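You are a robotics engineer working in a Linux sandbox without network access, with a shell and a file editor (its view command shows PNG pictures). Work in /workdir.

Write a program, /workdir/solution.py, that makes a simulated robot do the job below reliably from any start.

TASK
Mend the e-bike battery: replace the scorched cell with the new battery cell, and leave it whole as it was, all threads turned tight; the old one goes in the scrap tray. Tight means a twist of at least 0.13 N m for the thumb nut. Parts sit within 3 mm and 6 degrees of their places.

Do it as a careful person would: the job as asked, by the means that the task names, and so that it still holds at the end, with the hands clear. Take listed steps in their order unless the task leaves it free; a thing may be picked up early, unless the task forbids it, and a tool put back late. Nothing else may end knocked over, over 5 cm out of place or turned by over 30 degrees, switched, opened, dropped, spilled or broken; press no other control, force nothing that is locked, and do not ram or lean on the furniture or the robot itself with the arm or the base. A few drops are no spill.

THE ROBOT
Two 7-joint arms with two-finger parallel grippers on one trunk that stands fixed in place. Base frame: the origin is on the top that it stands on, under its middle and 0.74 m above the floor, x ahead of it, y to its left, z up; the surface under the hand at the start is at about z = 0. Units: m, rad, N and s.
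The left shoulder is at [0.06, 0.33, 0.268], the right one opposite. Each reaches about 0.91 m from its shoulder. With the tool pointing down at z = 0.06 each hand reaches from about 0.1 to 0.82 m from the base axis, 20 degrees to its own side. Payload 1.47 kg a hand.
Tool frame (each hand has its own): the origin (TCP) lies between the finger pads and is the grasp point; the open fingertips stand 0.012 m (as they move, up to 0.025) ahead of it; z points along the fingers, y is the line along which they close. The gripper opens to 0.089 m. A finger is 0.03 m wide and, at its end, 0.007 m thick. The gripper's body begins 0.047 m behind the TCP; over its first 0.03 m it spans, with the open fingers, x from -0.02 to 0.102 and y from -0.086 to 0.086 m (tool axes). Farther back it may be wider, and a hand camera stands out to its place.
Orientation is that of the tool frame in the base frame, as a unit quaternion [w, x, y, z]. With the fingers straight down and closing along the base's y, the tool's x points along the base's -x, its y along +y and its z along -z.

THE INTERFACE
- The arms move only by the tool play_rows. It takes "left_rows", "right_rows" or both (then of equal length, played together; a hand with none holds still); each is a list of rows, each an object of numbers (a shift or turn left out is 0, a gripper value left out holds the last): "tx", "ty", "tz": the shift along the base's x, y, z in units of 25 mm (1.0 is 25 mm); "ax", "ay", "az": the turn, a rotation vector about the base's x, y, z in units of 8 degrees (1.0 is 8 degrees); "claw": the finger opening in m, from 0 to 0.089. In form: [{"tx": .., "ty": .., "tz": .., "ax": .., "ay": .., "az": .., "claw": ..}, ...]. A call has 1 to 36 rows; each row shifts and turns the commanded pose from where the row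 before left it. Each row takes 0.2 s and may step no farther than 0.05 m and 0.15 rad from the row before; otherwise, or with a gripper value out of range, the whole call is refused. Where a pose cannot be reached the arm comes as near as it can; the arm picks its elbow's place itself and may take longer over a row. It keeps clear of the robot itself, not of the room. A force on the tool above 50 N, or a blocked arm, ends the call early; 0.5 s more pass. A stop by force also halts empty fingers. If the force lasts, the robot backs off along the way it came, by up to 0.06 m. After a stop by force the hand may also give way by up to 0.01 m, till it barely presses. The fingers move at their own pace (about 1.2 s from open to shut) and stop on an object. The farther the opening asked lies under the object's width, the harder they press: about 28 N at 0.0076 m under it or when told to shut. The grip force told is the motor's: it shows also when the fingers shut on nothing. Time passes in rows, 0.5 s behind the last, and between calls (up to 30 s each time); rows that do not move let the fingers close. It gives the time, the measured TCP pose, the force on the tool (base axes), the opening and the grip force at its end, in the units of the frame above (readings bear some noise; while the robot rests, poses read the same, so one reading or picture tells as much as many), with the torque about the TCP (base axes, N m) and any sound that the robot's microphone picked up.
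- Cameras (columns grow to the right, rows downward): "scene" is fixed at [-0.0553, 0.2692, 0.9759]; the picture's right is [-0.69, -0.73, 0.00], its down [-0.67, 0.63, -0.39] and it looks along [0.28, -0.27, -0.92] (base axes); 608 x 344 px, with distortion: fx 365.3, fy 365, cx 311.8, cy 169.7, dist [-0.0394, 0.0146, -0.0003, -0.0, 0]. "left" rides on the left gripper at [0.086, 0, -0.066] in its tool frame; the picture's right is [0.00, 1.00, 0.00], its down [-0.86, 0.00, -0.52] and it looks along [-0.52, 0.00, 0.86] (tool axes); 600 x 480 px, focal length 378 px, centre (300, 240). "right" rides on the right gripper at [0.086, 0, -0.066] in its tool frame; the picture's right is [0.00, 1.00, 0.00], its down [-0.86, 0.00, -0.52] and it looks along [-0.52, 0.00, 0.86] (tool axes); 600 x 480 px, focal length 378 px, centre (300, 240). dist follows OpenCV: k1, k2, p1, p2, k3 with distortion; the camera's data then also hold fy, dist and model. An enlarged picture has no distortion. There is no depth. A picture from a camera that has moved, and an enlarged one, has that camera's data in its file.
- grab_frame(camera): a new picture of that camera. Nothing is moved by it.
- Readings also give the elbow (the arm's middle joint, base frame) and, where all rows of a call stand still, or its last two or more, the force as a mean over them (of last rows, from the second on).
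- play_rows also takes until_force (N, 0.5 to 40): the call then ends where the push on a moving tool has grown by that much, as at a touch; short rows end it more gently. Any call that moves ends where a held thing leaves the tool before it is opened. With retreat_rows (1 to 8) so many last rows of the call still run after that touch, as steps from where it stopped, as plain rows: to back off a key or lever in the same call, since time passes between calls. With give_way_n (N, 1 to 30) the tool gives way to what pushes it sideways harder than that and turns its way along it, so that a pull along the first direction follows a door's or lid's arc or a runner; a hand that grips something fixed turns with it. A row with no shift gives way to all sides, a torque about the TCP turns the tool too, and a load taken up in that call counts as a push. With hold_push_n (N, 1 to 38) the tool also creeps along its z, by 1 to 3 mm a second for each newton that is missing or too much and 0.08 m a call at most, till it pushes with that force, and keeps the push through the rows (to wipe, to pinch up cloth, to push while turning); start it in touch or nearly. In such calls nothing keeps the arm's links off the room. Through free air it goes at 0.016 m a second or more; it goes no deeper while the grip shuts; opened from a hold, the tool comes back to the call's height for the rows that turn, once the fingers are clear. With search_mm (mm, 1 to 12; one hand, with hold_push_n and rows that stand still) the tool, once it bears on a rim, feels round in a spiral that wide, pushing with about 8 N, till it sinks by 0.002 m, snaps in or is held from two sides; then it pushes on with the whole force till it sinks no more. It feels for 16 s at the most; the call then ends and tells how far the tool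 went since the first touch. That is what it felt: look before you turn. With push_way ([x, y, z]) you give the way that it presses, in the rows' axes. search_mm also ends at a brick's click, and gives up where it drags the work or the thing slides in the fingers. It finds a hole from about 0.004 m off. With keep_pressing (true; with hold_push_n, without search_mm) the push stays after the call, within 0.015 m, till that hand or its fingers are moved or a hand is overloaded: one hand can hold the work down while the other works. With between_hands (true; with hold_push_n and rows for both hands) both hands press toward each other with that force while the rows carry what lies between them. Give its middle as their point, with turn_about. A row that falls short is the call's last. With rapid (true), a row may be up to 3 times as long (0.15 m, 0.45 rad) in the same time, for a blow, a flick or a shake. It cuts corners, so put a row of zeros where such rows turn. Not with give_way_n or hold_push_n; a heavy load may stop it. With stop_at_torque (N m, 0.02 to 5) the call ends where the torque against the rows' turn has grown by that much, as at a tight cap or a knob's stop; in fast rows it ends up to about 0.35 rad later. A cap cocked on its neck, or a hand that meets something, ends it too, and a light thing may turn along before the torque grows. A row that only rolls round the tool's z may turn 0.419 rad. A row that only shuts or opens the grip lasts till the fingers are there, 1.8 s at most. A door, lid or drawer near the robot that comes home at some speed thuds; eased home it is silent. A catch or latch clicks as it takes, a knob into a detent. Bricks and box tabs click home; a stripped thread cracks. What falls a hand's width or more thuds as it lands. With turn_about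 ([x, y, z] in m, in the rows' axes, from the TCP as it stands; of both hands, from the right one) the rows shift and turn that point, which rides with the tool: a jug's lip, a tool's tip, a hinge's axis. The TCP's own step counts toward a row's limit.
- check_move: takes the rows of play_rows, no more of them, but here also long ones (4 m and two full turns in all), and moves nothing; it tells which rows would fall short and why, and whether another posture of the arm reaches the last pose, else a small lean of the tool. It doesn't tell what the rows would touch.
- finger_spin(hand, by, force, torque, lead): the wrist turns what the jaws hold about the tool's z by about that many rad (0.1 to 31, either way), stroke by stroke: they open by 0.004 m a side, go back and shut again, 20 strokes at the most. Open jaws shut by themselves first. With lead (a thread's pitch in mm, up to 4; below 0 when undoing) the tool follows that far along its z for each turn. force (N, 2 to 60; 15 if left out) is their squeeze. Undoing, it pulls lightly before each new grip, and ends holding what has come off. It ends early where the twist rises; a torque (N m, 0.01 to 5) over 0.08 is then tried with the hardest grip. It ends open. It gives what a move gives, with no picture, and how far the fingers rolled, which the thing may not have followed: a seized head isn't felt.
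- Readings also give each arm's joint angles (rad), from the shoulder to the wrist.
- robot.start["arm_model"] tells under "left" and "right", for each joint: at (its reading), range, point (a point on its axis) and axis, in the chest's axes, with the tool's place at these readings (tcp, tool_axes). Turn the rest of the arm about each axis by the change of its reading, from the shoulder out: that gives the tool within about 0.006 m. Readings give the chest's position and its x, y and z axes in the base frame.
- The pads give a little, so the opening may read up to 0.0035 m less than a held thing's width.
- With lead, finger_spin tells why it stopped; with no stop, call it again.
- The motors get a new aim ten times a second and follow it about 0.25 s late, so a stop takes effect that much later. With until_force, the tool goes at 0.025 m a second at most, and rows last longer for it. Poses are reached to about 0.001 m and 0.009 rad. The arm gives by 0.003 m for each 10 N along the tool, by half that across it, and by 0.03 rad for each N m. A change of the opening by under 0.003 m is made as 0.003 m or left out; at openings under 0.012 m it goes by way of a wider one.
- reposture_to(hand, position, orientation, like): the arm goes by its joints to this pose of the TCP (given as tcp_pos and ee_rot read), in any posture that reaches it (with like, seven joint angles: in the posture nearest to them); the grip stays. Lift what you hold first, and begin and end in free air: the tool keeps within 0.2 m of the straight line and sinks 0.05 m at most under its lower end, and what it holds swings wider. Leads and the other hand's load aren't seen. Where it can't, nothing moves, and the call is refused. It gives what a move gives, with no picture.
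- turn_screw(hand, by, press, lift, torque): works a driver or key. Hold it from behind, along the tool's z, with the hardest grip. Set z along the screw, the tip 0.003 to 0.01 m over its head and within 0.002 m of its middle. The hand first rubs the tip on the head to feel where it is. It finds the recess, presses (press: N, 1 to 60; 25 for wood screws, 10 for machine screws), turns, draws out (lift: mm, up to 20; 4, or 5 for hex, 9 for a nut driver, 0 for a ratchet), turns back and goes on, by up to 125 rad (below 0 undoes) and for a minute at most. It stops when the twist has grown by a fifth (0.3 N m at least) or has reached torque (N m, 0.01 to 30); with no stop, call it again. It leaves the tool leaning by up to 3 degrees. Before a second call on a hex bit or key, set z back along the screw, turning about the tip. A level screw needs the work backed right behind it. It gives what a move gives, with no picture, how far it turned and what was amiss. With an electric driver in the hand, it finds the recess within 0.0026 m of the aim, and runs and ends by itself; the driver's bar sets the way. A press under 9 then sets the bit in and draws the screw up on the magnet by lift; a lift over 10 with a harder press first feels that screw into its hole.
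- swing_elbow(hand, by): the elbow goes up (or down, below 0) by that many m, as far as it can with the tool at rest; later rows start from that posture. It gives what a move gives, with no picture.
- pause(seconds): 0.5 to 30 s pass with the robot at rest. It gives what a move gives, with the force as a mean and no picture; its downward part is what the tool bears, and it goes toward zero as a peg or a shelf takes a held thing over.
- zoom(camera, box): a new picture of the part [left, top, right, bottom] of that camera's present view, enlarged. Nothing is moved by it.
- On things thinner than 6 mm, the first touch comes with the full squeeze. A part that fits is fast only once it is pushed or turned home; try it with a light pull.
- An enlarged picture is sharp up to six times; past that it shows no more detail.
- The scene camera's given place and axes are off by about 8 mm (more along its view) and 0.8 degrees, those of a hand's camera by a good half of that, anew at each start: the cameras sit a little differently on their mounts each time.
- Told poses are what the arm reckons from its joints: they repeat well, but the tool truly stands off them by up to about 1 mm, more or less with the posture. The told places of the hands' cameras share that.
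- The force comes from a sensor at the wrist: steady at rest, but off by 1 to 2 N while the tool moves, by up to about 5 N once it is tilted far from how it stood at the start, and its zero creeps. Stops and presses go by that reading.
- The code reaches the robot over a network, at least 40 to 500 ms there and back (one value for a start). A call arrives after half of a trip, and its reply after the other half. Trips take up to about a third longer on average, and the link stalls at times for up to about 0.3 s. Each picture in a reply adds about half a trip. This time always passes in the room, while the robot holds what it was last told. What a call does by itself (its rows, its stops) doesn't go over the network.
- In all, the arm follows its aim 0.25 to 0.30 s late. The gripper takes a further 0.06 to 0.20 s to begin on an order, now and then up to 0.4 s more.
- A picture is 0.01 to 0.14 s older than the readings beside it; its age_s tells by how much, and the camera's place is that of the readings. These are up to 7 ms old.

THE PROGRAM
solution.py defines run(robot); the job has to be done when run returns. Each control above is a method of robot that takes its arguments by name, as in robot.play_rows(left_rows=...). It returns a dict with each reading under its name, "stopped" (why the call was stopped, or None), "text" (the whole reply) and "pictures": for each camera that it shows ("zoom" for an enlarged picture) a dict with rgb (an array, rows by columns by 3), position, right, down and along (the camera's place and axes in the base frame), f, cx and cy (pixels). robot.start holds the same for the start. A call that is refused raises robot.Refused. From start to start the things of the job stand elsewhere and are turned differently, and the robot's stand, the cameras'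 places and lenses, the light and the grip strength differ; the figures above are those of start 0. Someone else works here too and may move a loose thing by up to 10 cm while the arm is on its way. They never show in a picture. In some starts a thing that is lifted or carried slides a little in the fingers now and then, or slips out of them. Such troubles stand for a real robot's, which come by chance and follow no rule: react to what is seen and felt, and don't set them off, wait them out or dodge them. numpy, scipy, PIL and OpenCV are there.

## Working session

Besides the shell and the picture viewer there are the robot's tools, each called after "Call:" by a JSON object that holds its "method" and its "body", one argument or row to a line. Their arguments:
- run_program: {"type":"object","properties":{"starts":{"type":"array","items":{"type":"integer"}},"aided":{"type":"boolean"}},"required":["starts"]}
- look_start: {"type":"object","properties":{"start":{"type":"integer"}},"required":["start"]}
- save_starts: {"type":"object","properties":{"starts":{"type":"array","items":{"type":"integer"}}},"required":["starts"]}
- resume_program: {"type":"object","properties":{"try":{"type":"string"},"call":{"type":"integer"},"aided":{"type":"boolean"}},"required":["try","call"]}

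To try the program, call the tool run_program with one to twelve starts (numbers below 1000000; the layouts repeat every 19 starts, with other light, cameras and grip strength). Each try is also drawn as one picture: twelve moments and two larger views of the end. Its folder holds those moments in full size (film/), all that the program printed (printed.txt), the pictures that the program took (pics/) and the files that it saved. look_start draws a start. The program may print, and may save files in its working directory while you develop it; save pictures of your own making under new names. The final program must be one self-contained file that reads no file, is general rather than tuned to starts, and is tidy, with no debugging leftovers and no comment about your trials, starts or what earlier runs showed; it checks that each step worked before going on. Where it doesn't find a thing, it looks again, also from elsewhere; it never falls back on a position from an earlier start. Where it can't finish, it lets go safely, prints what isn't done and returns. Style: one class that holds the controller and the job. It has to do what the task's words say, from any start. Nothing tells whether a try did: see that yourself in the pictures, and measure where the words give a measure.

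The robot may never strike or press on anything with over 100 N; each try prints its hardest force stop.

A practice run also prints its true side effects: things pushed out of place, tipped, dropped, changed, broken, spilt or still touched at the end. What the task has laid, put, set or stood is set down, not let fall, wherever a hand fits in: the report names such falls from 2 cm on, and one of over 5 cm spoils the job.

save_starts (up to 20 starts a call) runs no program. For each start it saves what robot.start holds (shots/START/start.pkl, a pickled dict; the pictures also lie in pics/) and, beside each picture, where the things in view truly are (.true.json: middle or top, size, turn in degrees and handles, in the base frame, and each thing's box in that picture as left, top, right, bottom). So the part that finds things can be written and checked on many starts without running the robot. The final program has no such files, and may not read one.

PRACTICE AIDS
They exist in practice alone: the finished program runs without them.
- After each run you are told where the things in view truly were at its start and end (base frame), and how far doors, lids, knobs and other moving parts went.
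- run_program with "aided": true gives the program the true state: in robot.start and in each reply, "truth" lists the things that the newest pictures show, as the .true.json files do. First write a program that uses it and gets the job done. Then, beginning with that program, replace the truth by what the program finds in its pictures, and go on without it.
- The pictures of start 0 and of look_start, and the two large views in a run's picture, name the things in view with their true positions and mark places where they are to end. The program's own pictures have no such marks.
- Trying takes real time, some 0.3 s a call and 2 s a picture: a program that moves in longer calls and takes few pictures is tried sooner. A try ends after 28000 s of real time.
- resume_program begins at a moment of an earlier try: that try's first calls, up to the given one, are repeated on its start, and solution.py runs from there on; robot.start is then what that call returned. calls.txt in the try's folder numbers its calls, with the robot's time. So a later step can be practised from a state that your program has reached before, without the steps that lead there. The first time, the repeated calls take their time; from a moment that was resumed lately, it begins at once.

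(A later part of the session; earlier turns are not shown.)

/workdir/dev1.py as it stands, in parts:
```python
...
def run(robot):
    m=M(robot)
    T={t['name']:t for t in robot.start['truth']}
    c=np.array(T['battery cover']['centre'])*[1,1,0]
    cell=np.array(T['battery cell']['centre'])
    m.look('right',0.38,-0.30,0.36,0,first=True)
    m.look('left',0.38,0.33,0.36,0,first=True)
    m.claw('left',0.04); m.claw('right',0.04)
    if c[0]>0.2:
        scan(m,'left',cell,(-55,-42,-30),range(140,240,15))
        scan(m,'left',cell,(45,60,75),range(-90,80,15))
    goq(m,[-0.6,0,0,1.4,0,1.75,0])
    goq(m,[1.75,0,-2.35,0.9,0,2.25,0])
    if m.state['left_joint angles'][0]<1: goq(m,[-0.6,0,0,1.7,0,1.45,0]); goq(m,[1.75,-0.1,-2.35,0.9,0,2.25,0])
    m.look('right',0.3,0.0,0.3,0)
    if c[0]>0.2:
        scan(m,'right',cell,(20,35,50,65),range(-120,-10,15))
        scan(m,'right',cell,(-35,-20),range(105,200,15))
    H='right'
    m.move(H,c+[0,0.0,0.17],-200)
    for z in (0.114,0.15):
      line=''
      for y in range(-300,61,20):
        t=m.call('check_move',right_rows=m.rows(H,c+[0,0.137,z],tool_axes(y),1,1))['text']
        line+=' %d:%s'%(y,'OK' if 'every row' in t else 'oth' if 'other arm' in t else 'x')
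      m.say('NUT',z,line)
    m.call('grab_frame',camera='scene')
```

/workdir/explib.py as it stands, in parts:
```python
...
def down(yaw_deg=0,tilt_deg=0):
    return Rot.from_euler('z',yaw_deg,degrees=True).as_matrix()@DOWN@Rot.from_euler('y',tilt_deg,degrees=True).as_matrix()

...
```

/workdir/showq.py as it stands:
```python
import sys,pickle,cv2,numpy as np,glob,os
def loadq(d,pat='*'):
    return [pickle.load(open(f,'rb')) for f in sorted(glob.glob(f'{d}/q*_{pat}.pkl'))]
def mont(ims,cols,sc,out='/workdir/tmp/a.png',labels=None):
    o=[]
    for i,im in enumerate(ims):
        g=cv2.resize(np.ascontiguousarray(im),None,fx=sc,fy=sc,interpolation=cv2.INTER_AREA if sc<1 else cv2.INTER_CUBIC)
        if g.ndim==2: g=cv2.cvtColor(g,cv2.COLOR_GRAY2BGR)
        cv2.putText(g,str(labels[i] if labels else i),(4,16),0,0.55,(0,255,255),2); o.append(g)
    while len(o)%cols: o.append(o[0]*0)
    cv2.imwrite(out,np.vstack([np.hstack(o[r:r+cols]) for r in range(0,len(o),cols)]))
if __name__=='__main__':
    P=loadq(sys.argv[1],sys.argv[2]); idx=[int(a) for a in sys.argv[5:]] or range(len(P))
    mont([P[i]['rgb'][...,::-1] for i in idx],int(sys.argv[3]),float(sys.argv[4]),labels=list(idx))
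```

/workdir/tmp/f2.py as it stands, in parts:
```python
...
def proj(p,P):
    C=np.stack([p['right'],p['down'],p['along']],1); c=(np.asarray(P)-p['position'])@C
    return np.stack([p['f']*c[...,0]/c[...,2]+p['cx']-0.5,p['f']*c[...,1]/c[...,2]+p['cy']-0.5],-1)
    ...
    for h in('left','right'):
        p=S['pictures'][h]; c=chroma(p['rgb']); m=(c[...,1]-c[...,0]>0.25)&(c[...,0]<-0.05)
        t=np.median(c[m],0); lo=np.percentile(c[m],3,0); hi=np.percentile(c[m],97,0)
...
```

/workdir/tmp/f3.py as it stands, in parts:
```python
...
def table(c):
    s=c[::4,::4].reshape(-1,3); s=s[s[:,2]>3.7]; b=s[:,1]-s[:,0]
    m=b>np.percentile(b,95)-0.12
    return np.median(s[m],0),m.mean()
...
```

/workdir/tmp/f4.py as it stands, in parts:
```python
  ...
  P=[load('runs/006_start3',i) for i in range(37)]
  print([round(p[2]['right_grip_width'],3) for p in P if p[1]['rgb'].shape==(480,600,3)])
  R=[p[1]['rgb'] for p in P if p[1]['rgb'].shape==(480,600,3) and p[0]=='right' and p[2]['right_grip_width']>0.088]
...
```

```bash
mkdir -p /workdir/src && cd /workdir/src && cat > a_head.py <<'E'
"""Mend the e-bike battery: swap its scorched cell for the new one and close it up again.

A pose is an array [x, y, z, yaw, tilt] in metres and degrees. For a thing it gives its middle; tilt 0
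is upright. For a hand it gives the TCP; tilt 0 is fingers down, with the camera looking toward yaw,
and a tilt above 0 swings the fingers to the camera's side.
"""
import itertools

import cv2
import numpy as np
from scipy import ndimage
from scipy.optimize import least_squares
from scipy.spatial.transform import Rotation

# The things: size, colour, grip point over the middle, TCP behind the grip point, finger opening.
CELL = dict(size=(0.021, 0.021, 0.07), rise=0.023, behind=0.012, opening=0.042, round=True)
NUT = dict(size=(0.02, 0.02, 0.012), colour='brass', rise=0.0, behind=0.0215, opening=0.04, round=True)
THINGS = {
    'cover': dict(size=(0.316, 0.056, 0.092), colour='grey', rise=0.024, behind=0.0, opening=0.089, round=False),
    'bar': dict(size=(0.293, 0.024, 0.0085), colour='orange', rise=0.0, behind=0.0232, opening=0.045, round=False),
    'first nut': NUT, 'second nut': NUT,
    'new cell': dict(CELL, colour='green'), 'old cell': dict(CELL, colour='brown'),
    'tray': dict(size=(0.11, 0.085, 0.026), colour='red', round=False),
    'base': dict(size=(0.35, 0.056, 0.024), round=False),
    'row': dict(size=(0.285, 0.022, 0.098), round=False),
}
# The battery: where its parts sit (along its axis, height of their middle) and its small measures.
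SEATS = {'cover': (0.0, 0.06), 'bar': (0.0, 0.0823), 'first nut': (0.137, 0.093), 'second nut': (-0.137, 0.093),
         'base': (0.0, 0.012), 'row': (0.0, 0.049)}
CELL_SITES, CELL_HEIGHT, RED_END = (np.arange(10) - 4.5) * 0.024, 0.043, 0.017
PLATES, PLATE_SIZE = (np.arange(5) - 2) * 0.048, (0.036, 0.0105, 0.0)
THREAD_PITCH, THREAD_LENGTH, TRAY_FLOOR = 0.0008, 0.0045, 0.004
# The hand camera in the tool frame, and the points of an open finger that bound it in the picture.
LENS_PLACE = {'left': (0.0864, 0.0, -0.0669), 'right': (0.0864, 0.0, -0.0663)}
LENS_AXES = np.array([[0.0, -0.85605, -0.5169], [1.0, 0.0, 0.0], [0.0, -0.5169, 0.85605]])
PAD_EDGE, FINGER_END = np.array([-0.0189, 0.0444, 0.007]), np.array([0.0146, 0.051, 0.012])
# The map of the table, the height above which the hands move freely, and where they look from.
MAP_CORNER, MAP_STEP, MAP_SHAPE = np.array([-0.2, -0.75]), 0.005, (200, 320)
CLUTTER_TOP, SAFE_HEIGHT = 0.29, 0.36
LOOKOUTS = {
    'left': ((0.38, 0.33, 0), (0.27, 0.1, 0), (0.42, 0.2, 25), (0.41, 0.35, 50), (0.27, 0.45, 10)),
    'right': ((0.38, -0.3, 0), (0.41, -0.36, 50), (0.42, -0.15, 45), (0.4, 0.05, 25), (0.3, 0.17, 25),
              (0.22, 0.02, 0), (0.27, -0.12, 0)),
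}
MORE_LOOKOUTS = {
    'left': ((0.15, 0.06, 0), (0.35, 0.05, 50), (0.3, 0.44, 50), (0.33, 0.22, 0), (0.42, 0.42, 0)),
    'right': ((0.1, -0.07, 45), (0.17, 0.08, 45), (0.32, 0.08, 50), (0.42, -0.2, 0), (0.4, -0.42, 15)),
}


def pose(place, yaw=0.0, tilt=0.0):
    return np.array([*place[:3], yaw, tilt], float)


def shifted(start, by=(0, 0, 0), yaw=0.0):
    return start + pose(by, yaw)


def raised(start, by):
    return shifted(start, (0, 0, by))


def axes(of):
    """A thing's axes, as columns."""
    yaw, tilt = np.radians(of[3:5])
    return cv2.Rodrigues(np.array([0, 0, yaw]))[0] @ cv2.Rodrigues(np.array([0, tilt, 0]))[0]


def tool_axes(of):
    return axes(of) * [-1, 1, -1]


def backed(tool, by):
    """A tool pose drawn back along its fingers."""
    return shifted(tool, -by * tool_axes(tool)[:, 2])


def placed(points, at):
    return points @ axes(at).T + at[:3]


def wrap(degrees, span=360):
    return (degrees + span / 2) % span - span / 2


def bearing(vector):
    return np.degrees(np.arctan2(vector[1], vector[0]))


def apart(one, other):
    return np.linalg.norm(one[:2] - other[:2])


def ramp(value, zero, one):
    return np.clip((value - zero) / (one - zero), 0, 1)


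def box(spans, spacing=1.0):
    """Points that fill a box given by its three (from, to) spans; by default only its corners."""
    ticks = [np.linspace(low, high, int(np.ceil(abs(high - low) / spacing)) + 1) for low, high in spans]
    return np.array(list(itertools.product(*ticks)))


def block(size, spacing=1.0):
    return box([(-side / 2, side / 2) for side in size], spacing)


def hand_boxes(width):
    """The boxes in the tool frame that hold the fingers at this opening, and those of the rest of the hand."""
    tip, half = 0.025 - 0.013 * (max(width - 0.02, 0) / 0.069) ** 2, width / 2
    links = ((0.009, tip - 0.02, tip), (0.016, tip - 0.045, tip - 0.02), (0.028, tip - 0.065, tip - 0.045),
             (0.047, -0.1, tip - 0.065))
    fingers = [((-0.017, 0.017), (side * half, side * (half + thick)), (back, front))
               for side in (-1, 1) for thick, back, front in links]
    body = [((-0.028, 0.028), (-0.054, 0.054), (-0.13, -0.047)), ((0.028, 0.105), (-0.02, 0.02), (-0.1, -0.047)),
            ((-0.057, -0.028), (-0.02, 0.02), (-0.13, -0.085)), ((-0.045, 0.045), (-0.045, 0.045), (-0.25, -0.13))]
    return fingers, body


E
cat > b_motion.py <<'E'
class BatteryMender:
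    """Controller and job. One hand works at a time; a step that goes wrong raises RuntimeError."""

    def __init__(self, robot):
        self.robot = robot
        self.reading = robot.start
        self.posts = {hand: np.array(robot.start['arm_model'][hand]['point'][0][:2]) for hand in LENS_PLACE}
        self.hand = self.aim = self.aim_axes = self.held = None
        self.lens_error = {hand: np.zeros(6) for hand in LENS_PLACE}
        self.table_tone = {}
        self.grid = MAP_CORNER + MAP_STEP * np.moveaxis(np.indices(MAP_SHAPE), 0, -1)
        self.heights = np.full(MAP_SHAPE, CLUTTER_TOP, np.float32)
        self.places, self.seats = {}, {}
        self.plate_offset = np.zeros(3)

    # ---- Moving the working hand ----

    def call(self, control, **arguments):
        try:
            reply = getattr(self.robot, control)(**arguments)
        except self.robot.Refused as refusal:
            raise RuntimeError(f'{control} was refused: {refusal}') from None
        if 'left_tcp_pos' in reply:
            self.reading = reply
        return reply

    def sensed(self, what):
        return np.array(self.reading[f'{self.hand}_{what}'])

    def radial_yaw(self, tool):
        """The yaw at which the wrist stands in the middle of its range."""
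        return bearing(backed(tool, 0.27)[:2] - self.posts[self.hand]) - 180

    def unwound(self, tool):
        middle = self.radial_yaw(tool)
        return pose(tool, middle + wrap(tool[3] - middle), tool[4])

    def as_pose(self, place, matrix):
        yaw = bearing(matrix[:, 1]) - 90
        fingers = matrix[:, 2] @ tool_axes(pose(place, yaw))
        tool = pose(place, yaw, np.degrees(np.arctan2(fingers[0], fingers[2])))
        if self.aim is None:
            return self.unwound(tool)
        return pose(place, self.aim[3] + wrap(yaw - self.aim[3]), tool[4])

    def follow(self, view=None):
        """Take the measured pose, from the readings or more finely from a view, as the commanded one."""
        if view:
            place, matrix = view['tcp'], view['tool']
        else:
            place, matrix = self.sensed('tcp_pos'), Rotation.from_quat(np.roll(self.sensed('ee_rot'), -1)).as_matrix()
        self.aim, self.aim_axes = self.as_pose(place, matrix), matrix

    @staticmethod
    def between(start, goal, step, turn):
        span = goal - start
        count = int(max(1, np.ceil(np.linalg.norm(span[:3]) / step), np.ceil(np.linalg.norm(span[3:]) / turn)))
        return [start + span * (k + 1) / count for k in range(count)]

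    def rows(self, path, step, turn):
        """Rows through the poses of a path; a plain number in it is a finger opening, None a short rest."""
        rows, here, here_axes = [], self.aim, self.aim_axes
        for goal in path:
            if not isinstance(goal, np.ndarray):
                rows.append({} if goal is None else {'claw': goal})
                continue
            for there in self.between(here, goal, step, turn):
                there_axes = tool_axes(there)
                spin = np.degrees(Rotation.from_matrix(there_axes @ here_axes.T).as_rotvec())
                values = np.r_[(there - here)[:3] / 0.025, spin / 8].round(5).tolist()
                rows.append(dict(zip(('tx', 'ty', 'tz', 'ax', 'ay', 'az'), values)))
                here, here_axes = there, there_axes
        return rows

    def move(self, *path, step=0.04, turn=7.0, slack=0.005, **guard):
        """Follow a path and check the outcome. Tells whether it ran to its end, which a guard may prevent."""
        rows = self.rows(path, step, turn)
        for goal in path:
            if isinstance(goal, np.ndarray):
                self.aim, self.aim_axes = goal, tool_axes(goal)
        for first in range(0, len(rows), 36):
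            stopped = self.call('play_rows', **{self.hand + '_rows': rows[first:first + 36]}, **guard)['stopped']
            if stopped:
                break
        short = np.linalg.norm(self.sensed('tcp_pos') - self.aim[:3]) > slack
        if stopped or short:
            self.follow()
        self.check_load()
        if stopped and not guard:
            raise RuntimeError(f'the {self.hand} hand was stopped on its way')
        if short and not stopped:
            raise RuntimeError(f'the {self.hand} arm fell short')
        return not stopped

    def touch_down(self, goal, force=3.0):
        """Sink toward a pose till the hand feels a touch. Tells how far above the pose it came to rest."""
        self.move(raised(goal, -0.005), step=0.003, until_force=force)
        return self.aim[2] - goal[2]

    def check_load(self):
        if self.held and self.sensed('grip_width') < THINGS[self.held['name']]['size'][1] - 0.006:
            name, self.places[self.held['name']] = self.held['name'], self.load_pose()
            self.held = None
            raise RuntimeError(f'the {name} slipped out of the fingers')

    def load_pose(self):
        return pose(self.aim[:3] + tool_axes(self.aim) @ self.held['offset'], self.aim[3],
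                    self.aim[4] - self.held['tilt'])

    def tool_for(self, place):
        """The tool pose that brings the held thing to a place."""
        tool = pose(place, place[3], place[4] + self.held['tilt'])
        return shifted(tool, -tool_axes(tool) @ self.held['offset'])

    def reposture(self, heading, reach, height, joints):
        """Go by the joints to a pose straight out from the shoulder; heading is in degrees."""
        place = self.posts[self.hand] + reach * np.array([np.cos(np.radians(heading)), np.sin(np.radians(heading))])
        goal = pose((*place, height), heading - 180)
        self.call('reposture_to', hand=self.hand, position=goal[:3].tolist(), like=joints,
                  orientation=np.roll(Rotation.from_matrix(tool_axes(goal)).as_quat(), 1).tolist())
        self.aim = None
        self.follow()

    def stand_ready(self):
        """Lift the hand clear and bring the arm into its plain posture, elbow up."""
        if self.aim[2] < SAFE_HEIGHT - 0.01:
            ready = self.unwound(pose((*(self.posts[self.hand] + [0.32, 0]), SAFE_HEIGHT), -180))
            self.move(*(self.route([ready]) or [pose((*self.aim[:2], SAFE_HEIGHT), *self.aim[3:])]), slack=0.1)
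        self.reposture(0, 0.32, SAFE_HEIGHT + 0.02, [0, -0.5, 0, 2.1, 0, 1.5, 0])

    def work_with(self, hand):
        """Change hands. The left arm rests high, with the bulge of its shoulder turned away from the battery."""
        if hand == self.hand:
            return
        if self.hand:
            self.stand_ready()
        if self.hand == 'left':
            self.reposture(20, 0.37, 0.56, [1.75, -0.1, -2.1, 0.9, 0, 2.25, 0])
        self.hand, self.aim = hand, None
        self.follow()
        self.stand_ready()

E
cat > c_vision.py <<'E'
    # ---- Seeing ----

    def snapshot(self, hand, picture):
        """A picture with the tool's pose, and with its colours told relative to those of the blue table."""
        told = Rotation.from_matrix(np.stack([picture[key] for key in ('right', 'down', 'along')], 1)).as_matrix()
        tool = told @ LENS_AXES.T
        light = np.log(cv2.GaussianBlur(picture['rgb'].astype(np.float32), (0, 0), 0.9) + 4)
        tone = np.dstack([light[..., 0] - light[..., 1], light[..., 2] - light[..., 1], light.mean(axis=2)])
        some = tone[::4, ::4].reshape(-1, 3)
        some = some[some[:, 2] > 3.5]
        if hand not in self.table_tone:
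            blueness = some[:, 1] - some[:, 0]
            self.table_tone[hand] = np.median(some[blueness > np.percentile(blueness, 95) - 0.1], axis=0)
        for _ in range(3):
            alike = np.linalg.norm(some[:, :2] - self.table_tone[hand][:2], axis=1) < 0.08
            if alike.mean() > 0.03:
                self.table_tone[hand] = np.median(some[alike], axis=0)
        return dict(hand=hand, rgb=picture['rgb'], tone=tone - self.table_tone[hand], tool=tool,
                    tcp=picture['position'] - tool @ LENS_PLACE[hand], width=self.reading[hand + '_grip_width'],
                    f=picture['f'], centre=np.array([picture['cx'], picture['cy']]) - 0.5)

    def lens(self, hand, error=None):
        """The camera's true place and axes in the tool frame."""
        error = self.lens_error[hand] if error is None else error
        return LENS_PLACE[hand] + LENS_AXES @ error[:3], LENS_AXES @ Rotation.from_rotvec(error[3:]).as_matrix()

    def calibrate(self, views):
        """Find how a camera sits on its mount from where the open fingertips show in its pictures."""
        hand, top = views[0]['hand'], 260
        grey = np.percentile([view['rgb'][top:].max(axis=2) for view in views], 70, axis=0).astype(np.float32)
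        dark = cv2.resize(grey, None, fx=4, fy=4) < 0.62 * np.median(grey[:40])
        labels = ndimage.label(ndimage.binary_opening(dark, iterations=6))[0]
        marks = []
        for side, column in ((-1, 80), (1, 520)):
            rows, columns = np.nonzero(labels == labels[4 * 170, 4 * column])
            end = np.sort(rows)[30]
            inner = side * np.sort(side * columns[rows < end + 400])[30]
            marks.append(np.array([inner + 0.5, end + 0.5]) / 4 + [-0.5, top - 0.5])

        def misfit(error):
            origin, lens_axes = self.lens(hand, error)
            view = dict(views[0], origin=origin, axes=lens_axes)
            shown = [np.diag(self.project(view, np.array([PAD_EDGE, FINGER_END]) * [1, side, 1])) for side in (-1, 1)]
            return np.r_[np.ravel(np.subtract(shown, marks)) / 0.5, error[:3] / 0.003, error[3:] / 0.005]

        error = least_squares(misfit, np.zeros(6), x_scale=0.001).x
        if np.linalg.norm(error[:3]) < 0.02:
            self.lens_error[hand] = error

    def develop(self, view):
        """Give a snapshot the camera's true pose and the mask of what the fingers leave free, and map it."""
        origin, lens_axes = self.lens(view['hand'])
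        view.update(origin=view['tcp'] + view['tool'] @ origin, axes=view['tool'] @ lens_axes, masks={})
        free = np.ones(view['rgb'].shape[:2], np.uint8)
        for spans in hand_boxes(view['width'] - 0.001)[0]:
            pixels = self.project(view, box(spans) @ view['tool'].T + view['tcp'])
            cv2.fillConvexPoly(free, cv2.convexHull(pixels.clip(-5000, 5000).astype(np.int32)), 0)
        view['free'] = free.astype(np.float32)
        self.carve(view)
        return view

    def grab(self):
        return self.snapshot(self.hand, self.call('grab_frame', camera=self.hand)['pictures'][self.hand])

    def look(self):
        """Take a picture with the hand in free air, which also tells finely where the hand stands."""
        view = self.develop(self.grab())
        self.follow(view)
        return view

    @staticmethod
    def project(view, points):
        local = (points - view['origin']) @ view['axes']
        return local[..., :2] / np.maximum(local[..., 2:], 1e-4) * view['f'] + view['centre']

    @staticmethod
    def sample(image, pixels):
        return ndimage.map_coordinates(image, [pixels[..., 1], pixels[..., 0]], order=1)

    def mask(self, view, colour):
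        """How surely each pixel has a colour, from 0 to 1. A plus joins colours."""
        if '+' in colour:
            return np.minimum(1, sum(self.mask(view, part) for part in colour.split('+')))
        if colour not in view['masks']:
            red, blue, light = np.moveaxis(view['tone'], -1, 0)
            off_table = ramp(np.hypot(red, blue), 0.09, 0.16)
            hue, depth = np.degrees(np.arctan2(blue + 0.17, red - 0.22)), np.hypot(blue + 0.17, red - 0.22)

            def tinted(middle, spread, least):
                return ramp(np.abs(wrap(hue - middle)), spread + 4, spread - 4) * ramp(depth, least - 0.1, least + 0.1)

            view['masks'][colour] = (view['free'] * {
                'table': lambda: (1 - off_table) * ramp(light, -1.5, -1.3),
                'grey': lambda: off_table * ramp(depth, 0.24, 0.18) * ramp(light, -1.7, -1.5),
                'green': lambda: tinted(-165, 35, 0.4),
                'red': lambda: tinted(0, 25, 0.33),
                'orange': lambda: tinted(-46, 18, 0.4),
                'brass': lambda: np.maximum(tinted(-78, 24, 0.2), off_table * ramp(light, 0.45, 0.65)),
                'brown': lambda: tinted(-45, 35, 0.17) * ramp(light, -0.3, -0.5),
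            }[colour]()).astype(np.float32)
        return view['masks'][colour]

    def carve(self, view):
        """Lower the height map to the rays along which the view sees bare table."""
        bare = cv2.erode((self.mask(view, 'table') > 0.5).astype(np.uint8), np.ones((7, 7), np.uint8))
        _, labels, patches, _ = cv2.connectedComponentsWithStats(bare)
        bare = (bare * (patches[labels, cv2.CC_STAT_AREA] > 1500)).astype(np.float32)
        for z in np.arange(0, CLUTTER_TOP, 0.01):
            higher = self.heights > z + 0.005
            pixels = self.project(view, np.c_[self.grid[higher], np.full(higher.sum(), z)])
            self.heights[higher] = np.where(self.sample(bare, pixels) > 0.9, z, self.heights[higher])

    def candidates(self, name, views, near, radius):
        """Places within a radius, at the height and tilt of near, where the views show a thing's colours."""
        thing, step = THINGS[name], 0.004
        points = block(np.maximum(np.subtract(thing['size'], 0.008), 0), step)
        colours = np.where((name == 'new cell') & (points[:, 2] > thing['size'][2] / 2 - RED_END), 'red', thing['colour'])
        points = placed(points, pose((0, 0, near[2]), 0, near[4]))
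        layers = np.linspace(points[:, 2].min(), points[:, 2].max(), 1 + 2 * (np.ptp(points[:, 2]) > 0.03))
        layer = np.abs(points[:, 2:] - layers).argmin(axis=1)
        rim = int(np.abs(points[:, :2]).max() / step) + 8
        count = int(radius / step) + rim
        grid = near[:2] + step * (np.moveaxis(np.indices((2 * count + 1,) * 2), 0, -1) - count)
        parts = []
        for index, colour in sorted(set(zip(layer, colours))):
            inside = points[(layer == index) & (colours == colour)]
            level = np.dstack([grid, np.full(grid.shape[:2], inside[:, 2].mean())])
            hits, misses = (sum(self.sample(self.mask(view, shade), self.project(view, level)) for view in views)
                            for shade in (colour, 'table'))
            parts.append((inside, ((hits - 2 * misses) / (hits + 2 * misses + 0.3)).astype(np.float32)))
        yaws = [0] if thing['round'] and not near[4] else range(0, 360 if near[4] else 180, 4)
        scores = np.zeros((len(yaws), *grid.shape[:2]))
        for score, yaw in zip(scores, yaws):
            for inside, evidence in parts:
                body = np.zeros((2 * rim + 1,) * 2, np.float32)
                body[tuple((placed(inside, pose((0, 0, 0), yaw))[:, :2] / step + rim).round().astype(int).T)] = 1
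                ring = cv2.dilate(body, np.ones((11, 11))) - cv2.dilate(body, np.ones((5, 5)))
                score += (cv2.filter2D(evidence, -1, body / body.sum())
                          - cv2.filter2D(np.maximum(evidence, 0), -1, 0.7 * ring / ring.sum())) / len(parts)
        best = np.where(np.linalg.norm(grid - near[:2], axis=2) <= radius, scores.max(axis=0), -1)
        for _ in range(5):
            peak = np.unravel_index(best.argmax(), best.shape)
            if best[peak] < 0.12:
                return
            yaw = yaws[scores[:, peak[0], peak[1]].argmax()]
            yield pose((*grid[peak], near[2]), near[3] + wrap(yaw - near[3], 360 if near[4] else 180), near[4])
            best[np.linalg.norm(grid - grid[peak], axis=2) < max(0.03, thing['size'][0] / 3)] = -1

    @staticmethod
    def outlines(name):
        """The convex pieces that show a thing's pose: their corners, and 1 if its colour is inside, else -1."""
        size = THINGS[name]['size']
        if THINGS[name]['round']:
            turns = np.linspace(0, 2 * np.pi, 20, endpoint=False)
            return [(np.array([[np.cos(a), np.sin(a), end] for a in turns for end in (-1, 1)]) * size / 2, 1)]
        plates = [(block(PLATE_SIZE) + [x, 0, size[2] / 2], -1) for x in PLATES if name == 'bar']
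        return [(block(size), 1)] + plates

    def edges(self, view, name, at, reach):
        """Points of a thing's outline in view, with the normals there and where along them the edge is seen."""
        colour = THINGS[name]['colour'] + ('+red' if name == 'new cell' else '')
        towards = Rotation.align_vectors([at[:3] - view['origin']], [[0, 0, 1]])[0].as_matrix()
        found = []
        for corners, sign in self.outlines(name):
            flat = self.project(dict(view, axes=towards), placed(corners, at)).astype(np.float32)
            loop = corners[cv2.convexHull(flat, clockwise=False, returnPoints=False)[:, 0]]
            for start, end in zip(loop, np.roll(loop, -1, axis=0)):
                count = int(np.linalg.norm(end - start) / 0.002) + 1
                found += [(start + (end - start) * (k + 0.5) / count, (end - start) * sign) for k in range(count)]
        points, runs = np.moveaxis(np.array(found), 1, 0)
        pixels = self.project(view, placed(points, at))
        tangents = self.project(view, placed(points + 1e-3 * runs, at)) - pixels
        normals = tangents[:, ::-1] * [1, -1] / (np.linalg.norm(tangents, axis=1)[:, None] + 1e-12)
        probes = pixels[:, None] + normals[:, None] * np.arange(-reach, reach + 1)[:, None]
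        shown = self.sample(view['free'], probes).min(axis=1) > 0.99
        profile = self.sample(self.mask(view, colour), probes[shown])
        sharp = (profile[:, :2].max(axis=1) > 0.7) & (profile[:, -2:].min(axis=1) < 0.3)
        offsets = np.where(sharp, profile.sum(axis=1) - reach - 0.5, np.nan)
        return points[shown], normals[shown], pixels[shown] + normals[shown] * offsets[:, None]

    def fit(self, name, views, at, in_hand=False):
        """Fit a thing's outline to the views. Gives its pose and the share of the outline that they bear out."""
        forward, up = pose(axes(at)[:, 0]), pose((0, 0, 1))
        ways = [forward, up, pose((0, 0, 0), 0, 300)] if in_hand else [pose((1, 0, 0)), pose((0, 1, 0))]
        if not in_hand and (at[4] or not THINGS[name]['round']):
            ways.append(pose((0, 0, 0), 300))
        for reach in (12, 8, 5, 4):
            edges = [self.edges(view, name, at, reach) for view in views]

            def misfit(change):
                return np.concatenate([
                    ((self.project(view, placed(points, at + change @ ways)) - seen) * normals).sum(axis=1)
                    for view, (points, normals, seen) in zip(views, edges)])

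            change = least_squares(lambda change: np.r_[np.nan_to_num(misfit(change)), change / 0.01],
                                   np.zeros(len(ways)), loss='soft_l1', x_scale=0.001).x
            borne = np.abs(misfit(change)) < 2.5
            at = at + change @ ways
        return at, borne.sum() / max(len(borne), 12)

E
```

```text
(no output)
```

```bash
cd /workdir; cat runs/018_start9/scan.txt runs/018_start11/scan.txt | cut -d' ' -f5- | sed 's/[0-9.]\+/N/g' | sort | uniq -c | sort -rn | head -14 | cut -c1-420; grep -h "left the tool" -r runs/*/printed.txt runs/*/log.txt | head -2 | cut -c1-400; tail -12 runs/015_start119/printed.txt | cut -c1-300
```

```text
     33 left hand would fall short: row N (row N: the arm would meet the robot's body; short by N m and N rad; no clear posture reaches the last pose from here)
     28 right hand would fall short: row N (row N: the arm would meet the robot's body; short by N m and N rad; no clear posture reaches the last pose from here)
     10 right hand would fall short: row N, N, N (row N: the arm would meet the other arm; short by N m and N rad; no clear posture reaches the last pose from here)
      2 right hand would fall short: row N, N, N (row N: the arm is stretched; short by N m and N rad; no clear posture reaches the last pose from here)
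      2 right hand would fall short: row N, N (row N: the arm would meet the other arm; short by N m and N rad; no clear posture reaches the last pose from here)
      2 left hand would fall short: row N (row N: the arm would meet the robot's body; short by N m and N rad; no clear posture reaches the last pose from here; it does with the tool turned by [N, N, N] rad about the base axes)
      1 right hand would fall short: row N, N, N (row N: the arm would meet the robot's body; short by N m and N rad; no clear posture reaches the last pose from here)
      1 right hand would fall short: row N, N (row N: the arm is stretched; short by N m and N rad; no clear posture reaches the last pose from here)
      1 right hand would fall short: row N (row N: the arm would meet the robot's body; short by N m and N rad; no clear posture reaches the last pose from here; it does with the tool turned by [N, N, N] rad about the base axes)
      1 right hand would fall short: row N (row N: the arm would meet the other arm; short by N m and N rad; no clear posture reaches the last pose from here)
      1 left hand would fall short: row N, N (row N: the arm would meet the robot's body; short by N m and N rad; no clear posture reaches the last pose from here)
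      1 every row is in reach
move t 16.7 right [0.2755, 0.0295, 0.2004] [-0.003, 0.708, 0.706, 0.001] F [0.1, -0.1, 0.3] M [0.02, 0.0, 0.0] w 0.0163 1.4 stop stopped in row 8 (right hand): the held thing left the tool; the commanded pose is now the measured one J [0.904, -0.138, 0.12, 2.274, 0.026, 1.002, -0.56]cat: runs/018_start11/scan.txt: No such file or directory
```

```bash
cd /workdir/src && python - <<'E'
s=open('b_motion.py').read()
s=s.replace("""        if self.aim[2] < SAFE_HEIGHT - 0.01:
            ready = self.unwound(pose((*(self.posts[self.hand] + [0.32, 0]), SAFE_HEIGHT), -180))
            self.move(*(self.route([ready]) or [pose((*self.aim[:2], SAFE_HEIGHT), *self.aim[3:])]), slack=0.1)
""","""        ready = pose((*(self.posts[self.hand] + [0.32, 0]), SAFE_HEIGHT), -180)
        if self.aim[2] < CLUTTER_TOP:
            self.approach([[ready]])
        if self.aim[2] < SAFE_HEIGHT - 0.01:
            self.move(raised(self.aim, SAFE_HEIGHT - self.aim[2]), slack=0.1)
""")
s=s.replace("""        self.places, self.seats = {}, {}
        self.plate_offset = np.zeros(3)
""","""        self.places, self.seats = {}, {}
        self.battery = None
""")
open('b_motion.py','w').write(s)
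E
cat > d_plan.py <<'E'
    # ---- Finding things ----

    def on_battery(self, place, margin=0.0):
        along, across = (place[:2] - self.battery[:2]) @ axes(self.battery)[:2, :2]
        return abs(along) < 0.16 + margin and abs(across) < 0.028 + margin

    def rests(self, name, near):
        """The ways in which a thing may lie around a place, each with a test of where that can be."""
        length, _, height = THINGS[name]['size']

        def on_table(place):
            taken = [other for key, other in self.places.items() if key != name and THINGS[key] is THINGS[name]]
            return not (self.battery is not None and self.on_battery(place)
                        or any(apart(place, other) < 0.012 for other in taken))

        if name in SEATS and (self.battery is None or self.on_battery(near, 0.03)):
            yield pose((*near[:2], SEATS[name][1]), near[3]), lambda place: self.battery is None or self.on_battery(place)
        yield pose((*near[:2], height / 2), near[3]), on_table
        if 'cell' in name:
            yield pose((*near[:2], length / 2), near[3], -90), on_table

    def spot(self, name, views, near, radius, least=0.55):
        """The pose of a thing within a radius of a place, if the views show it there."""
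        for rest, possible in self.rests(name, near):
            fits = [self.fit(name, views, start) for start in self.candidates(name, views, rest, radius) if possible(start)]
            place, share = max(fits, key=lambda fit: fit[1], default=(None, 0))
            if share >= least:
                return place
        return None

    def lookout(self, x, y, tilt):
        return pose((x, y, SAFE_HEIGHT), bearing([x, y] - self.posts[self.hand]) - 180, tilt)

    def find(self, name):
        """Update a thing's place: from where the hand is, else from the lookouts of both hands."""
        near = self.places.get(name, pose((0.3, 0.05, 0)))
        place = self.spot(name, [self.look()], near, 0.14) if name in self.places else None
        views, first = [], self.hand
        for hand in sorted(LENS_PLACE, key=lambda hand: hand != first) if place is None else ():
            self.work_with(hand)
            for x, y, tilt in sorted(LOOKOUTS[hand] + MORE_LOOKOUTS[hand], key=lambda spot: apart(near, spot)):
                if place is None and self.approach([[self.lookout(x, y, tilt)]]):
                    views.append(self.look())
                    place = self.spot(name, views[-2:], near, 0.3 if name in self.places and len(views) < 4 else 0.8, 0.4)
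            if place is not None:
                break
        self.work_with(first)
        if place is None:
            raise RuntimeError(f'the {name} is nowhere to be seen')
        self.places[name] = place

    def survey(self):
        """Look the table over with both hands, map it and find the battery, the tray and the new cell."""
        shots = [self.snapshot(hand, self.robot.start['pictures'][hand]) for hand in LENS_PLACE]
        self.work_with('right')
        for hand in ('left', 'right'):
            self.work_with(hand)
            self.move(THINGS['cover']['opening'])
            for lookout in LOOKOUTS[hand]:
                self.move(self.lookout(*lookout), step=0.045, slack=0.1)
                shots.append(self.grab())
            self.calibrate([shot for shot in shots if shot['hand'] == hand])
        views = [self.develop(shot) for shot in shots]
        table = np.zeros(MAP_SHAPE, np.uint8)
        cv2.fillConvexPoly(table, cv2.convexHull(cv2.findNonZero((self.heights == 0).astype(np.uint8))), 1)
        self.heights[(table == 0) & ((self.grid[..., 0] > 0.56) | (np.abs(self.grid[..., 1]) > 0.57))] = 1.0
        for post in ([0, 0], *self.posts.values()):
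            around = np.linalg.norm(self.grid - post, axis=2) < 0.13
            self.heights[around] = np.minimum(self.heights[around], 0.03)
        for name in ('cover', 'tray', 'new cell'):
            place = self.spot(name, views, pose((0.3, 0.05, 0), -90), 0.8, 0.2)
            if place is None:
                self.find(name)
            else:
                self.places[name] = place
            self.heights[self.footprint(name, self.places[name], 0.02)] = 0
            if name == 'cover':
                self.set_battery(self.places[name])

    def set_battery(self, middle):
        self.battery = pose((*middle[:2], 0), middle[3])
        for name in ('base', 'row'):
            self.places[name] = self.on_axis(*SEATS[name])

    def on_axis(self, along, height):
        return pose(placed(np.array([along, 0, height]), self.battery), self.battery[3])

    def inspect_row(self):
        """Look at the open row from the side. Tells for each site how green, brown and red-topped its cell is."""
        views = [self.on_axis(0, 0.19) + pose(side * out * axes(self.battery)[:, 1], -90 * side)
                 for out in (0.05, 0.01) for side in (1, -1)]
        self.must(self.approach([view] for view in views), 'the cells cannot be looked at')
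        view = self.look()
        side = np.sign((view['origin'] - self.battery[:3]) @ axes(self.battery)[:, 1])

        def share(colour, low, high):
            patch = box([(-0.003, 0.003), (side * 0.0102, side * 0.0102), (low, high)], 0.002)
            points = placed(patch + CELL_SITES[:, None, None] * [1, 0, 0], self.battery)
            return self.sample(self.mask(view, colour), self.project(view, points)).mean(axis=1)

        return share('green', 0.036, 0.054), share('brown', 0.036, 0.054), share('red', 0.066, 0.073)

    # ---- Keeping clear ----

    def footprint(self, name, place, margin=0.0):
        corners = placed(block(np.add(THINGS[name]['size'], 2 * margin)), place)
        cells = ((corners[:, :2] - MAP_CORNER) / MAP_STEP).round().astype(np.int32)[:, ::-1]
        return cv2.fillConvexPoly(np.zeros(MAP_SHAPE, np.uint8), cv2.convexHull(np.ascontiguousarray(cells)), 1) > 0

    def ground(self, ignore=()):
        """How high whatever stands on the table reaches, with a margin all round."""
        heights = self.heights.copy()
        for name, place in self.places.items():
            if name not in ignore:
                top = placed(block(THINGS[name]['size']), place)[:, 2].max()
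                heights = np.maximum(heights, top * self.footprint(name, place))
        for post in ([0, 0], *self.posts.values()):
            heights[np.linalg.norm(self.grid - post, axis=2) < 0.06] = CLUTTER_TOP
        return ndimage.maximum_filter(heights, 3 if ignore else 5)

    def hull(self, width):
        """Points of the hand and of what it holds, in the tool frame."""
        points = [box(spans, 0.012) for spans in sum(hand_boxes(width), [])]
        if self.held:
            load = block(np.add(THINGS[self.held['name']]['size'], [0.01, 0.01, 0]), 0.012)
            points.append((placed(load, self.load_pose()) - self.aim[:3]) @ tool_axes(self.aim))
        return np.concatenate(points)

    def clear(self, path, hull, ground, gap):
        """Whether the hand stays in the arm's reach and a gap above the ground along a path."""
        tools = path[:1] + [tool for leg in zip(path, path[1:]) for tool in self.between(*leg, 0.015, 8)]
        for tool in reversed(tools):
            points = hull @ tool_axes(tool).T + tool[:3]
            cells = ((points[:, :2] - MAP_CORNER) / MAP_STEP).round().astype(int).clip(0, np.subtract(MAP_SHAPE, 1))
            if (not 0.17 < apart(backed(tool, 0.27), self.posts[self.hand]) < 0.73
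                    or (points[:, 2] - ground[cells[:, 0], cells[:, 1]]).min() < gap):
                return False
        return True

    def routes(self, goal):
        """Ways from the hand's pose to a goal: up, across in a line or a bend, and down. The lowest come first."""
        start = self.aim
        side = np.cross(goal[:3] - start[:3], [0, 0, 1]) / max(apart(start, goal), 0.1)
        for height in np.arange(max(start[2], goal[2]), max(start[2], goal[2], SAFE_HEIGHT) + 0.02, 0.02):
            first, last = raised(start, height - start[2]), raised(goal, height - goal[2])
            for bend in (0, 0.08, -0.08, 0.17, -0.17):
                middle = shifted((first + last) / 2, bend * side)
                yield [first, middle, last, goal]
                yield [first, pose(first, *goal[3:]), pose(middle, *goal[3:]), last, goal]
                yield [first, pose(middle, *start[3:]), pose(last, *start[3:]), last, goal]

    def reachable(self, path):
        """The robot's own word on a path: True, False, or None if its last pose is beyond the arm altogether."""
        rows = next(rows for rows in (self.rows(path, 0.05 * k, 20 * k) for k in range(1, 9)) if len(rows) <= 36)
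        text = self.call('check_move', **{self.hand + '_rows': rows})['text']
        return None if 'no clear posture' in text else 'fall short' not in text

    def approach(self, works, ignore=(), opening=None):
        """Go to the start of the first work, a list of poses, that is clear and in reach, and give that work.

        The things named in ignore are no obstacle to the work itself, which is tested at the given opening.
        """
        hull, ground = self.hull(self.sensed('grip_width')), self.ground()
        work_hull, work_ground = self.hull(opening) if opening else hull, self.ground(ignore)
        for work in works:
            work = [shifted(tool, yaw=self.unwound(work[0])[3] - work[0][3]) for tool in work]
            if not self.clear(work, work_hull, work_ground, -0.001) or not self.clear(work[:1], hull, ground, 0.006):
                continue
            ways = (way for way in self.routes(work[0]) if self.clear(way, hull, ground, 0.006))
            for way in itertools.islice(ways, 0, 12, 3):
                verdict = self.reachable(way + work[1:])
                if verdict:
                    way = [tool for tool, last in zip(way, [self.aim] + way) if np.abs(tool - last).max() > 1e-6]
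                    corners = [part for tool in way for part in (tool, None)][:-1]
                    self.move(*corners or [None], step=0.025 if self.held else 0.04)
                    return work
                if verdict is None:
                    break
        return None

    def free_places(self, name):
        """Places on the table to set a thing down at: roomy, away from the other things, yet near the battery."""
        length, width, height = THINGS[name]['size']
        room = ndimage.distance_transform_edt(self.ground() == 0) * MAP_STEP
        others = np.any([self.footprint(*thing) for thing in self.places.items()], axis=0)
        merit = np.minimum(room / 0.07, 1) + np.minimum(ndimage.distance_transform_edt(~others) * MAP_STEP / 0.16, 1)
        merit[room < width / 2 + 0.015] = -9
        reach = np.linalg.norm(self.grid - self.posts['right'], axis=2)
        spots = self.grid[::6, ::6][((reach > 0.3) & (reach < 0.58) & (self.grid[..., 0] > 0.12))[::6, ::6]]
        ranked = []
        for yaw in range(0, 360, 30):
            spine = np.linspace(-0.5, 0.5, 11)[:, None] * length * axes(pose((0, 0, 0), yaw))[:2, 0]
            cells = ((spots[:, None] + spine - MAP_CORNER) / MAP_STEP).astype(int).clip(0, np.subtract(MAP_SHAPE, 1))
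            for spot, worth in zip(spots, merit[cells[..., 0], cells[..., 1]].min(axis=1)):
                place = pose((*spot, height / 2), yaw)
                turned = abs(wrap(yaw - self.radial_yaw(place)))
                if worth > 0 and turned < 125:
                    ranked.append((apart(place, self.battery) + turned / 2000 - worth, place))
        return [place for _, place in sorted(ranked, key=lambda entry: entry[0])]

E
cat > e_handle.py <<'E'
    # ---- Handling ----

    @staticmethod
    def must(outcome, trouble):
        if outcome is None or outcome is False:
            raise RuntimeError(trouble)
        return outcome

    def grip_works(self, name, tilts, shallow):
        """Ways to take a thing: a viewpoint, a nearer one, the grip or two crosswise grips, and the way out."""
        thing, place = THINGS[name], self.places[name]
        point = placed(np.array([0, 0, thing['rise']]), place)
        behind = thing['behind'] + shallow + (0.0105 if place[4] else 0)
        any_side = thing['round'] and not place[4] and not self.on_battery(place)
        yaws = self.radial_yaw(place) + np.array(sorted(range(-165, 180, 15), key=abs)) if any_side else (
            place[3] + np.array([0] if place[4] and tilts[0] else [0, 180]))
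        for tilt in tilts:
            for twist, yaw in itertools.product((90, -90, 0) if any_side and not tilt else (0,), yaws):
                grip = backed(pose(point, yaw, tilt), behind)
                grips = [shifted(grip, yaw=-twist / 2), shifted(grip, yaw=twist / 2)] if twist else [grip]
                out = backed(raised(grips[-1], 0.022), 0.05 if tilt and not self.on_battery(place) else 0)
                if thing['round']:
                    yield [backed(grips[0], 0.08), backed(grips[0], 0.04), *grips, out]
                else:
                    yield [shifted(raised(grip, 0.11), 0.11 * axes(grip)[:, 0]), raised(grip, 0.11), grip, out]

    def sight(self, name, works, ignore):
        """Come up to a thing by one of the works, looking twice on the way. Gives that work, aimed anew."""
        for _ in range(5):
            before, hand = self.places[name], self.hand
            work = self.approach(works(), ignore, THINGS[name]['opening'])
            if work is None or THINGS[name]['round'] and self.on_battery(before):
                return work
            viewpoint = self.aim
            self.find(name)
            change = self.places[name] - before
            if np.abs(change[:3]).max() > 0.005 or np.abs(change[3:]).max() > 2 or apart(self.aim, viewpoint) > 0.01:
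                continue
            work = [tool + change for tool in work]
            self.move(work[1])
            place = self.spot(name, [self.look()], self.places[name], 0.14, 0.4)
            if place is not None and apart(place, self.places[name]) < 0.006:
                return work
        raise RuntimeError(f'the {name} does not stay in sight')

    def squeeze(self, name):
        """Shut the fingers on a thing, and give way to it if it is fixed. Gives the view from there."""
        self.move(0.0)
        self.must(bool(abs(self.sensed('grip_width') - THINGS[name]['size'][1]) < 0.004), f'the fingers missed the {name}')
        view = self.develop(self.grab())
        if self.on_battery(self.places[name]):
            across = self.aim_axes[:, 1]
            self.move(shifted(self.aim, across * ((view['tcp'] - self.aim[:3]) @ across)))
        return view

    def hold(self, name):
        """Note how the thing that the fingers are shut on sits in the hand."""
        place = self.places.pop(name)
        offset = (place[:3] - self.aim[:3]) @ self.aim_axes * [1, 0, 1]
        flipped = abs(wrap(self.aim[3] - place[3])) > 90
        self.held = dict(name=name, offset=offset, tilt=self.aim[4] - (-place[4] if flipped else place[4]))
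        if flipped and name in self.seats and not THINGS[name]['round']:
            self.seats[name] = shifted(self.seats[name], yaw=180)

    def measure_bar(self, view):
        """Measure by its plates how the bar sits in the hand."""
        place, share = self.fit('bar', [view], self.load_pose(), in_hand=True)
        self.must(bool(share > 0.5), 'the bar sits askew in the hand')
        self.held.update(offset=(place[:3] - self.aim[:3]) @ self.aim_axes * [1, 0, 1], tilt=self.aim[4] - place[4])

    def pick(self, name, tilts=(0,), shallow=0.0):
        """Take a thing and lift it a little. Tells whether the working hand found a way to it."""
        opening = THINGS[name]['opening']
        self.move(opening)
        ignore = (name, 'base', 'row', 'bar') if self.on_battery(self.places[name]) else (name,)
        work = self.sight(name, lambda: self.grip_works(name, tilts, shallow), ignore)
        if work is None:
            return False
        self.move(backed(work[2], 0.036))
        self.must(self.move(work[2], step=0.005, until_force=4), f'the fingers met something on the way to the {name}')
        view = self.squeeze(name)
        if len(work) > 4:
            self.move(opening, work[3], turn=20)
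            self.squeeze(name)
            self.places[name][:2] = self.aim[:2]
        seated = self.on_battery(self.places[name])
        self.hold(name)
        if seated and name not in self.seats:
            if name == 'bar':
                self.measure_bar(self.look())
            self.seats[name] = self.load_pose()
        self.must(self.move(raised(self.aim, 0.022), step=0.005, until_force=15), f'the {name} is stuck')
        self.move(work[-1], step=0.02)
        return True

    def let_go(self):
        """Open the fingers where they are and draw back."""
        name = self.held['name']
        self.places[name], self.held = self.load_pose(), None
        self.move(THINGS[name]['opening'])
        self.move(backed(self.aim, 0.08 if THINGS[name]['round'] else 0.11), slack=0.05)

    def put(self, places, ignore=()):
        """Set the held thing down at the first of the places that the hand gets to. Tells whether there was one."""
        name = self.held['name']
        goals = (self.tool_for(place) for place in places)
        work = self.approach(([raised(goal, 0.04), goal, backed(goal, 0.08), goal] for goal in goals), ignore,
                             THINGS[name]['opening'])
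        if work is None:
            return False
        self.move(raised(work[1], 0.02))
        if self.touch_down(work[1]) > 0.003:
            self.touch_down(work[1], 8)
        self.let_go()
        return True

    def put_aside(self):
        name = self.held['name']
        self.must(self.put(self.free_places(name)[:150]), f'there is no room for the {name}')
        self.find(name)

    def seat(self, works, slack):
        """Lower the held part into its seat, feeling round for it if it stands higher than slack. Gives the work."""
        name = self.held['name']
        work = self.must(self.approach(works, ('base', 'row', 'bar'), THINGS[name]['opening']),
                         f'there is no way to the seat of the {name}')
        view = self.look()
        if name == 'bar':
            self.measure_bar(view)
        goal = self.tool_for(pose(self.seats[name], work[0][3]))
        self.move(pose((*goal[:2], self.aim[2]), *goal[3:]))
        if self.touch_down(goal) > slack:
            self.move(*[None] * 3, slack=1, hold_push_n=8, search_mm=5)
            self.follow()
            if self.aim[2] - goal[2] > slack:
                self.move(pose((*self.aim[:2], work[0][2]), *self.aim[3:]), step=0.01)
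                raise RuntimeError(f'the {name} does not go into its seat')
        return work

    def over_seat(self, yaw=None):
        """The poses of the hand with the held part just clear of the battery, and in its seat."""
        name = self.held['name']
        seat = self.seats[name] if yaw is None else pose(self.seats[name], yaw)
        goal = self.tool_for(seat)
        return [raised(goal, 0.114 - seat[2] + THINGS[name]['size'][2] / 2), goal]

    # ---- The thumb nuts ----

    def stroke_works(self, place):
        """Ways to turn a nut: down to it at one end of a range of yaws, round to the other end, and up again."""
        grip = pose(raised(place, NUT['behind']), self.radial_yaw(place))
        for span, off in itertools.product((180, 120, 90), sorted(range(-90, 91, 15), key=abs)):
            high, low = shifted(grip, yaw=off + span / 2), shifted(grip, yaw=off - span / 2)
            yield [raised(high, 0.04), high, low, raised(low, 0.04)]

    def stroke(self, start, end, **guard):
        """Take a new grip on a nut at one pose and turn it to another. Tells whether the turn ran to its end."""
        self.aim[2] = self.sensed('tcp_pos')[2]
        self.move(0.028, start, None, 0.0, *([] if guard else [end]), turn=23)
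        self.must(bool(self.sensed('grip_width') > 0.017), 'the fingers missed the nut')
        return not guard or self.move(end, **guard)

    def unscrew(self, name):
        """Turn a nut off its stud and end holding it."""
        self.move(NUT['opening'])
        _, high, low, _ = self.must(self.approach(self.stroke_works(self.places[name]), ('row', 'bar', name)),
                                    f'there is no way to the {name}')
        self.find(name)
        self.move(pose((*self.places[name][:2], self.aim[2]), high[3]))
        self.must(self.move(pose((*self.aim[:2], high[2]), high[3]), step=0.005, until_force=4),
                  f'the fingers met something on the way to the {name}')
        self.squeeze(name)
        self.move(0.03, shifted(self.aim, yaw=-90), turn=23)
        self.squeeze(name)
        self.seats[name] = pose((*self.aim[:2], SEATS[name][1]))
        span, grip = high[3] - low[3], pose((*self.aim[:2], high[2]), low[3])
        rise = THREAD_PITCH * span / 360
        for count in range(int(2 * THREAD_LENGTH / rise)):
            self.stroke(raised(grip, count * rise), shifted(grip, (0, 0, (count + 1) * rise), span))
            if count * rise > 0.7 * THREAD_LENGTH and self.comes_off():
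                self.places[name] = raised(self.aim, -NUT['behind'])
                self.hold(name)
                self.move(raised(self.aim, 0.02), step=0.005)
                return
        raise RuntimeError(f'the {name} does not come off')

    def comes_off(self):
        """Pull lightly at the gripped nut and tell whether it follows."""
        start, height, force = self.aim.copy(), self.sensed('tcp_pos')[2], self.sensed('force')[2]
        self.move(raised(start, 0.004), None, None, slack=0.01)
        if self.sensed('tcp_pos')[2] - height > 0.0025 and self.sensed('force')[2] - force > -2.5:
            return True
        self.move(start)
        return False

    def screw_on(self, name):
        """Set the held nut on its stud, run it down and turn it tight."""
        _, high, low, _ = self.seat(self.stroke_works(self.seats[name]), THREAD_LENGTH + 0.0025)
        self.places[name], self.held = self.seats[name], None
        self.run_down(name, high, low, self.aim[2] - 0.0008)

    def run_down(self, name, high, low, height):
        span, seated = high[3] - low[3], high[2]
        fall, torques = THREAD_PITCH * span / 360, [0.24, 0.24, 0.21, 0.18]
        for _ in range(int(2 * THREAD_LENGTH / fall)):
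            start, end = raised(high, height - seated), raised(low, max(height - fall - seated, 0))
            height = end[2]
            if self.stroke(start, end, turn=23, stop_at_torque=0.1):
                continue
            if not self.stroke(pose(end, high[3]), pose(end, high[3] - 60), turn=1.7, stop_at_torque=torques[0]):
                self.move(NUT['opening'])
                self.move(raised(self.aim, 0.04))
                return
            torques = torques[1:] or torques
        raise RuntimeError(f'the {name} does not get tight')

E
cat > f_job.py <<'E'
    # ---- The job ----

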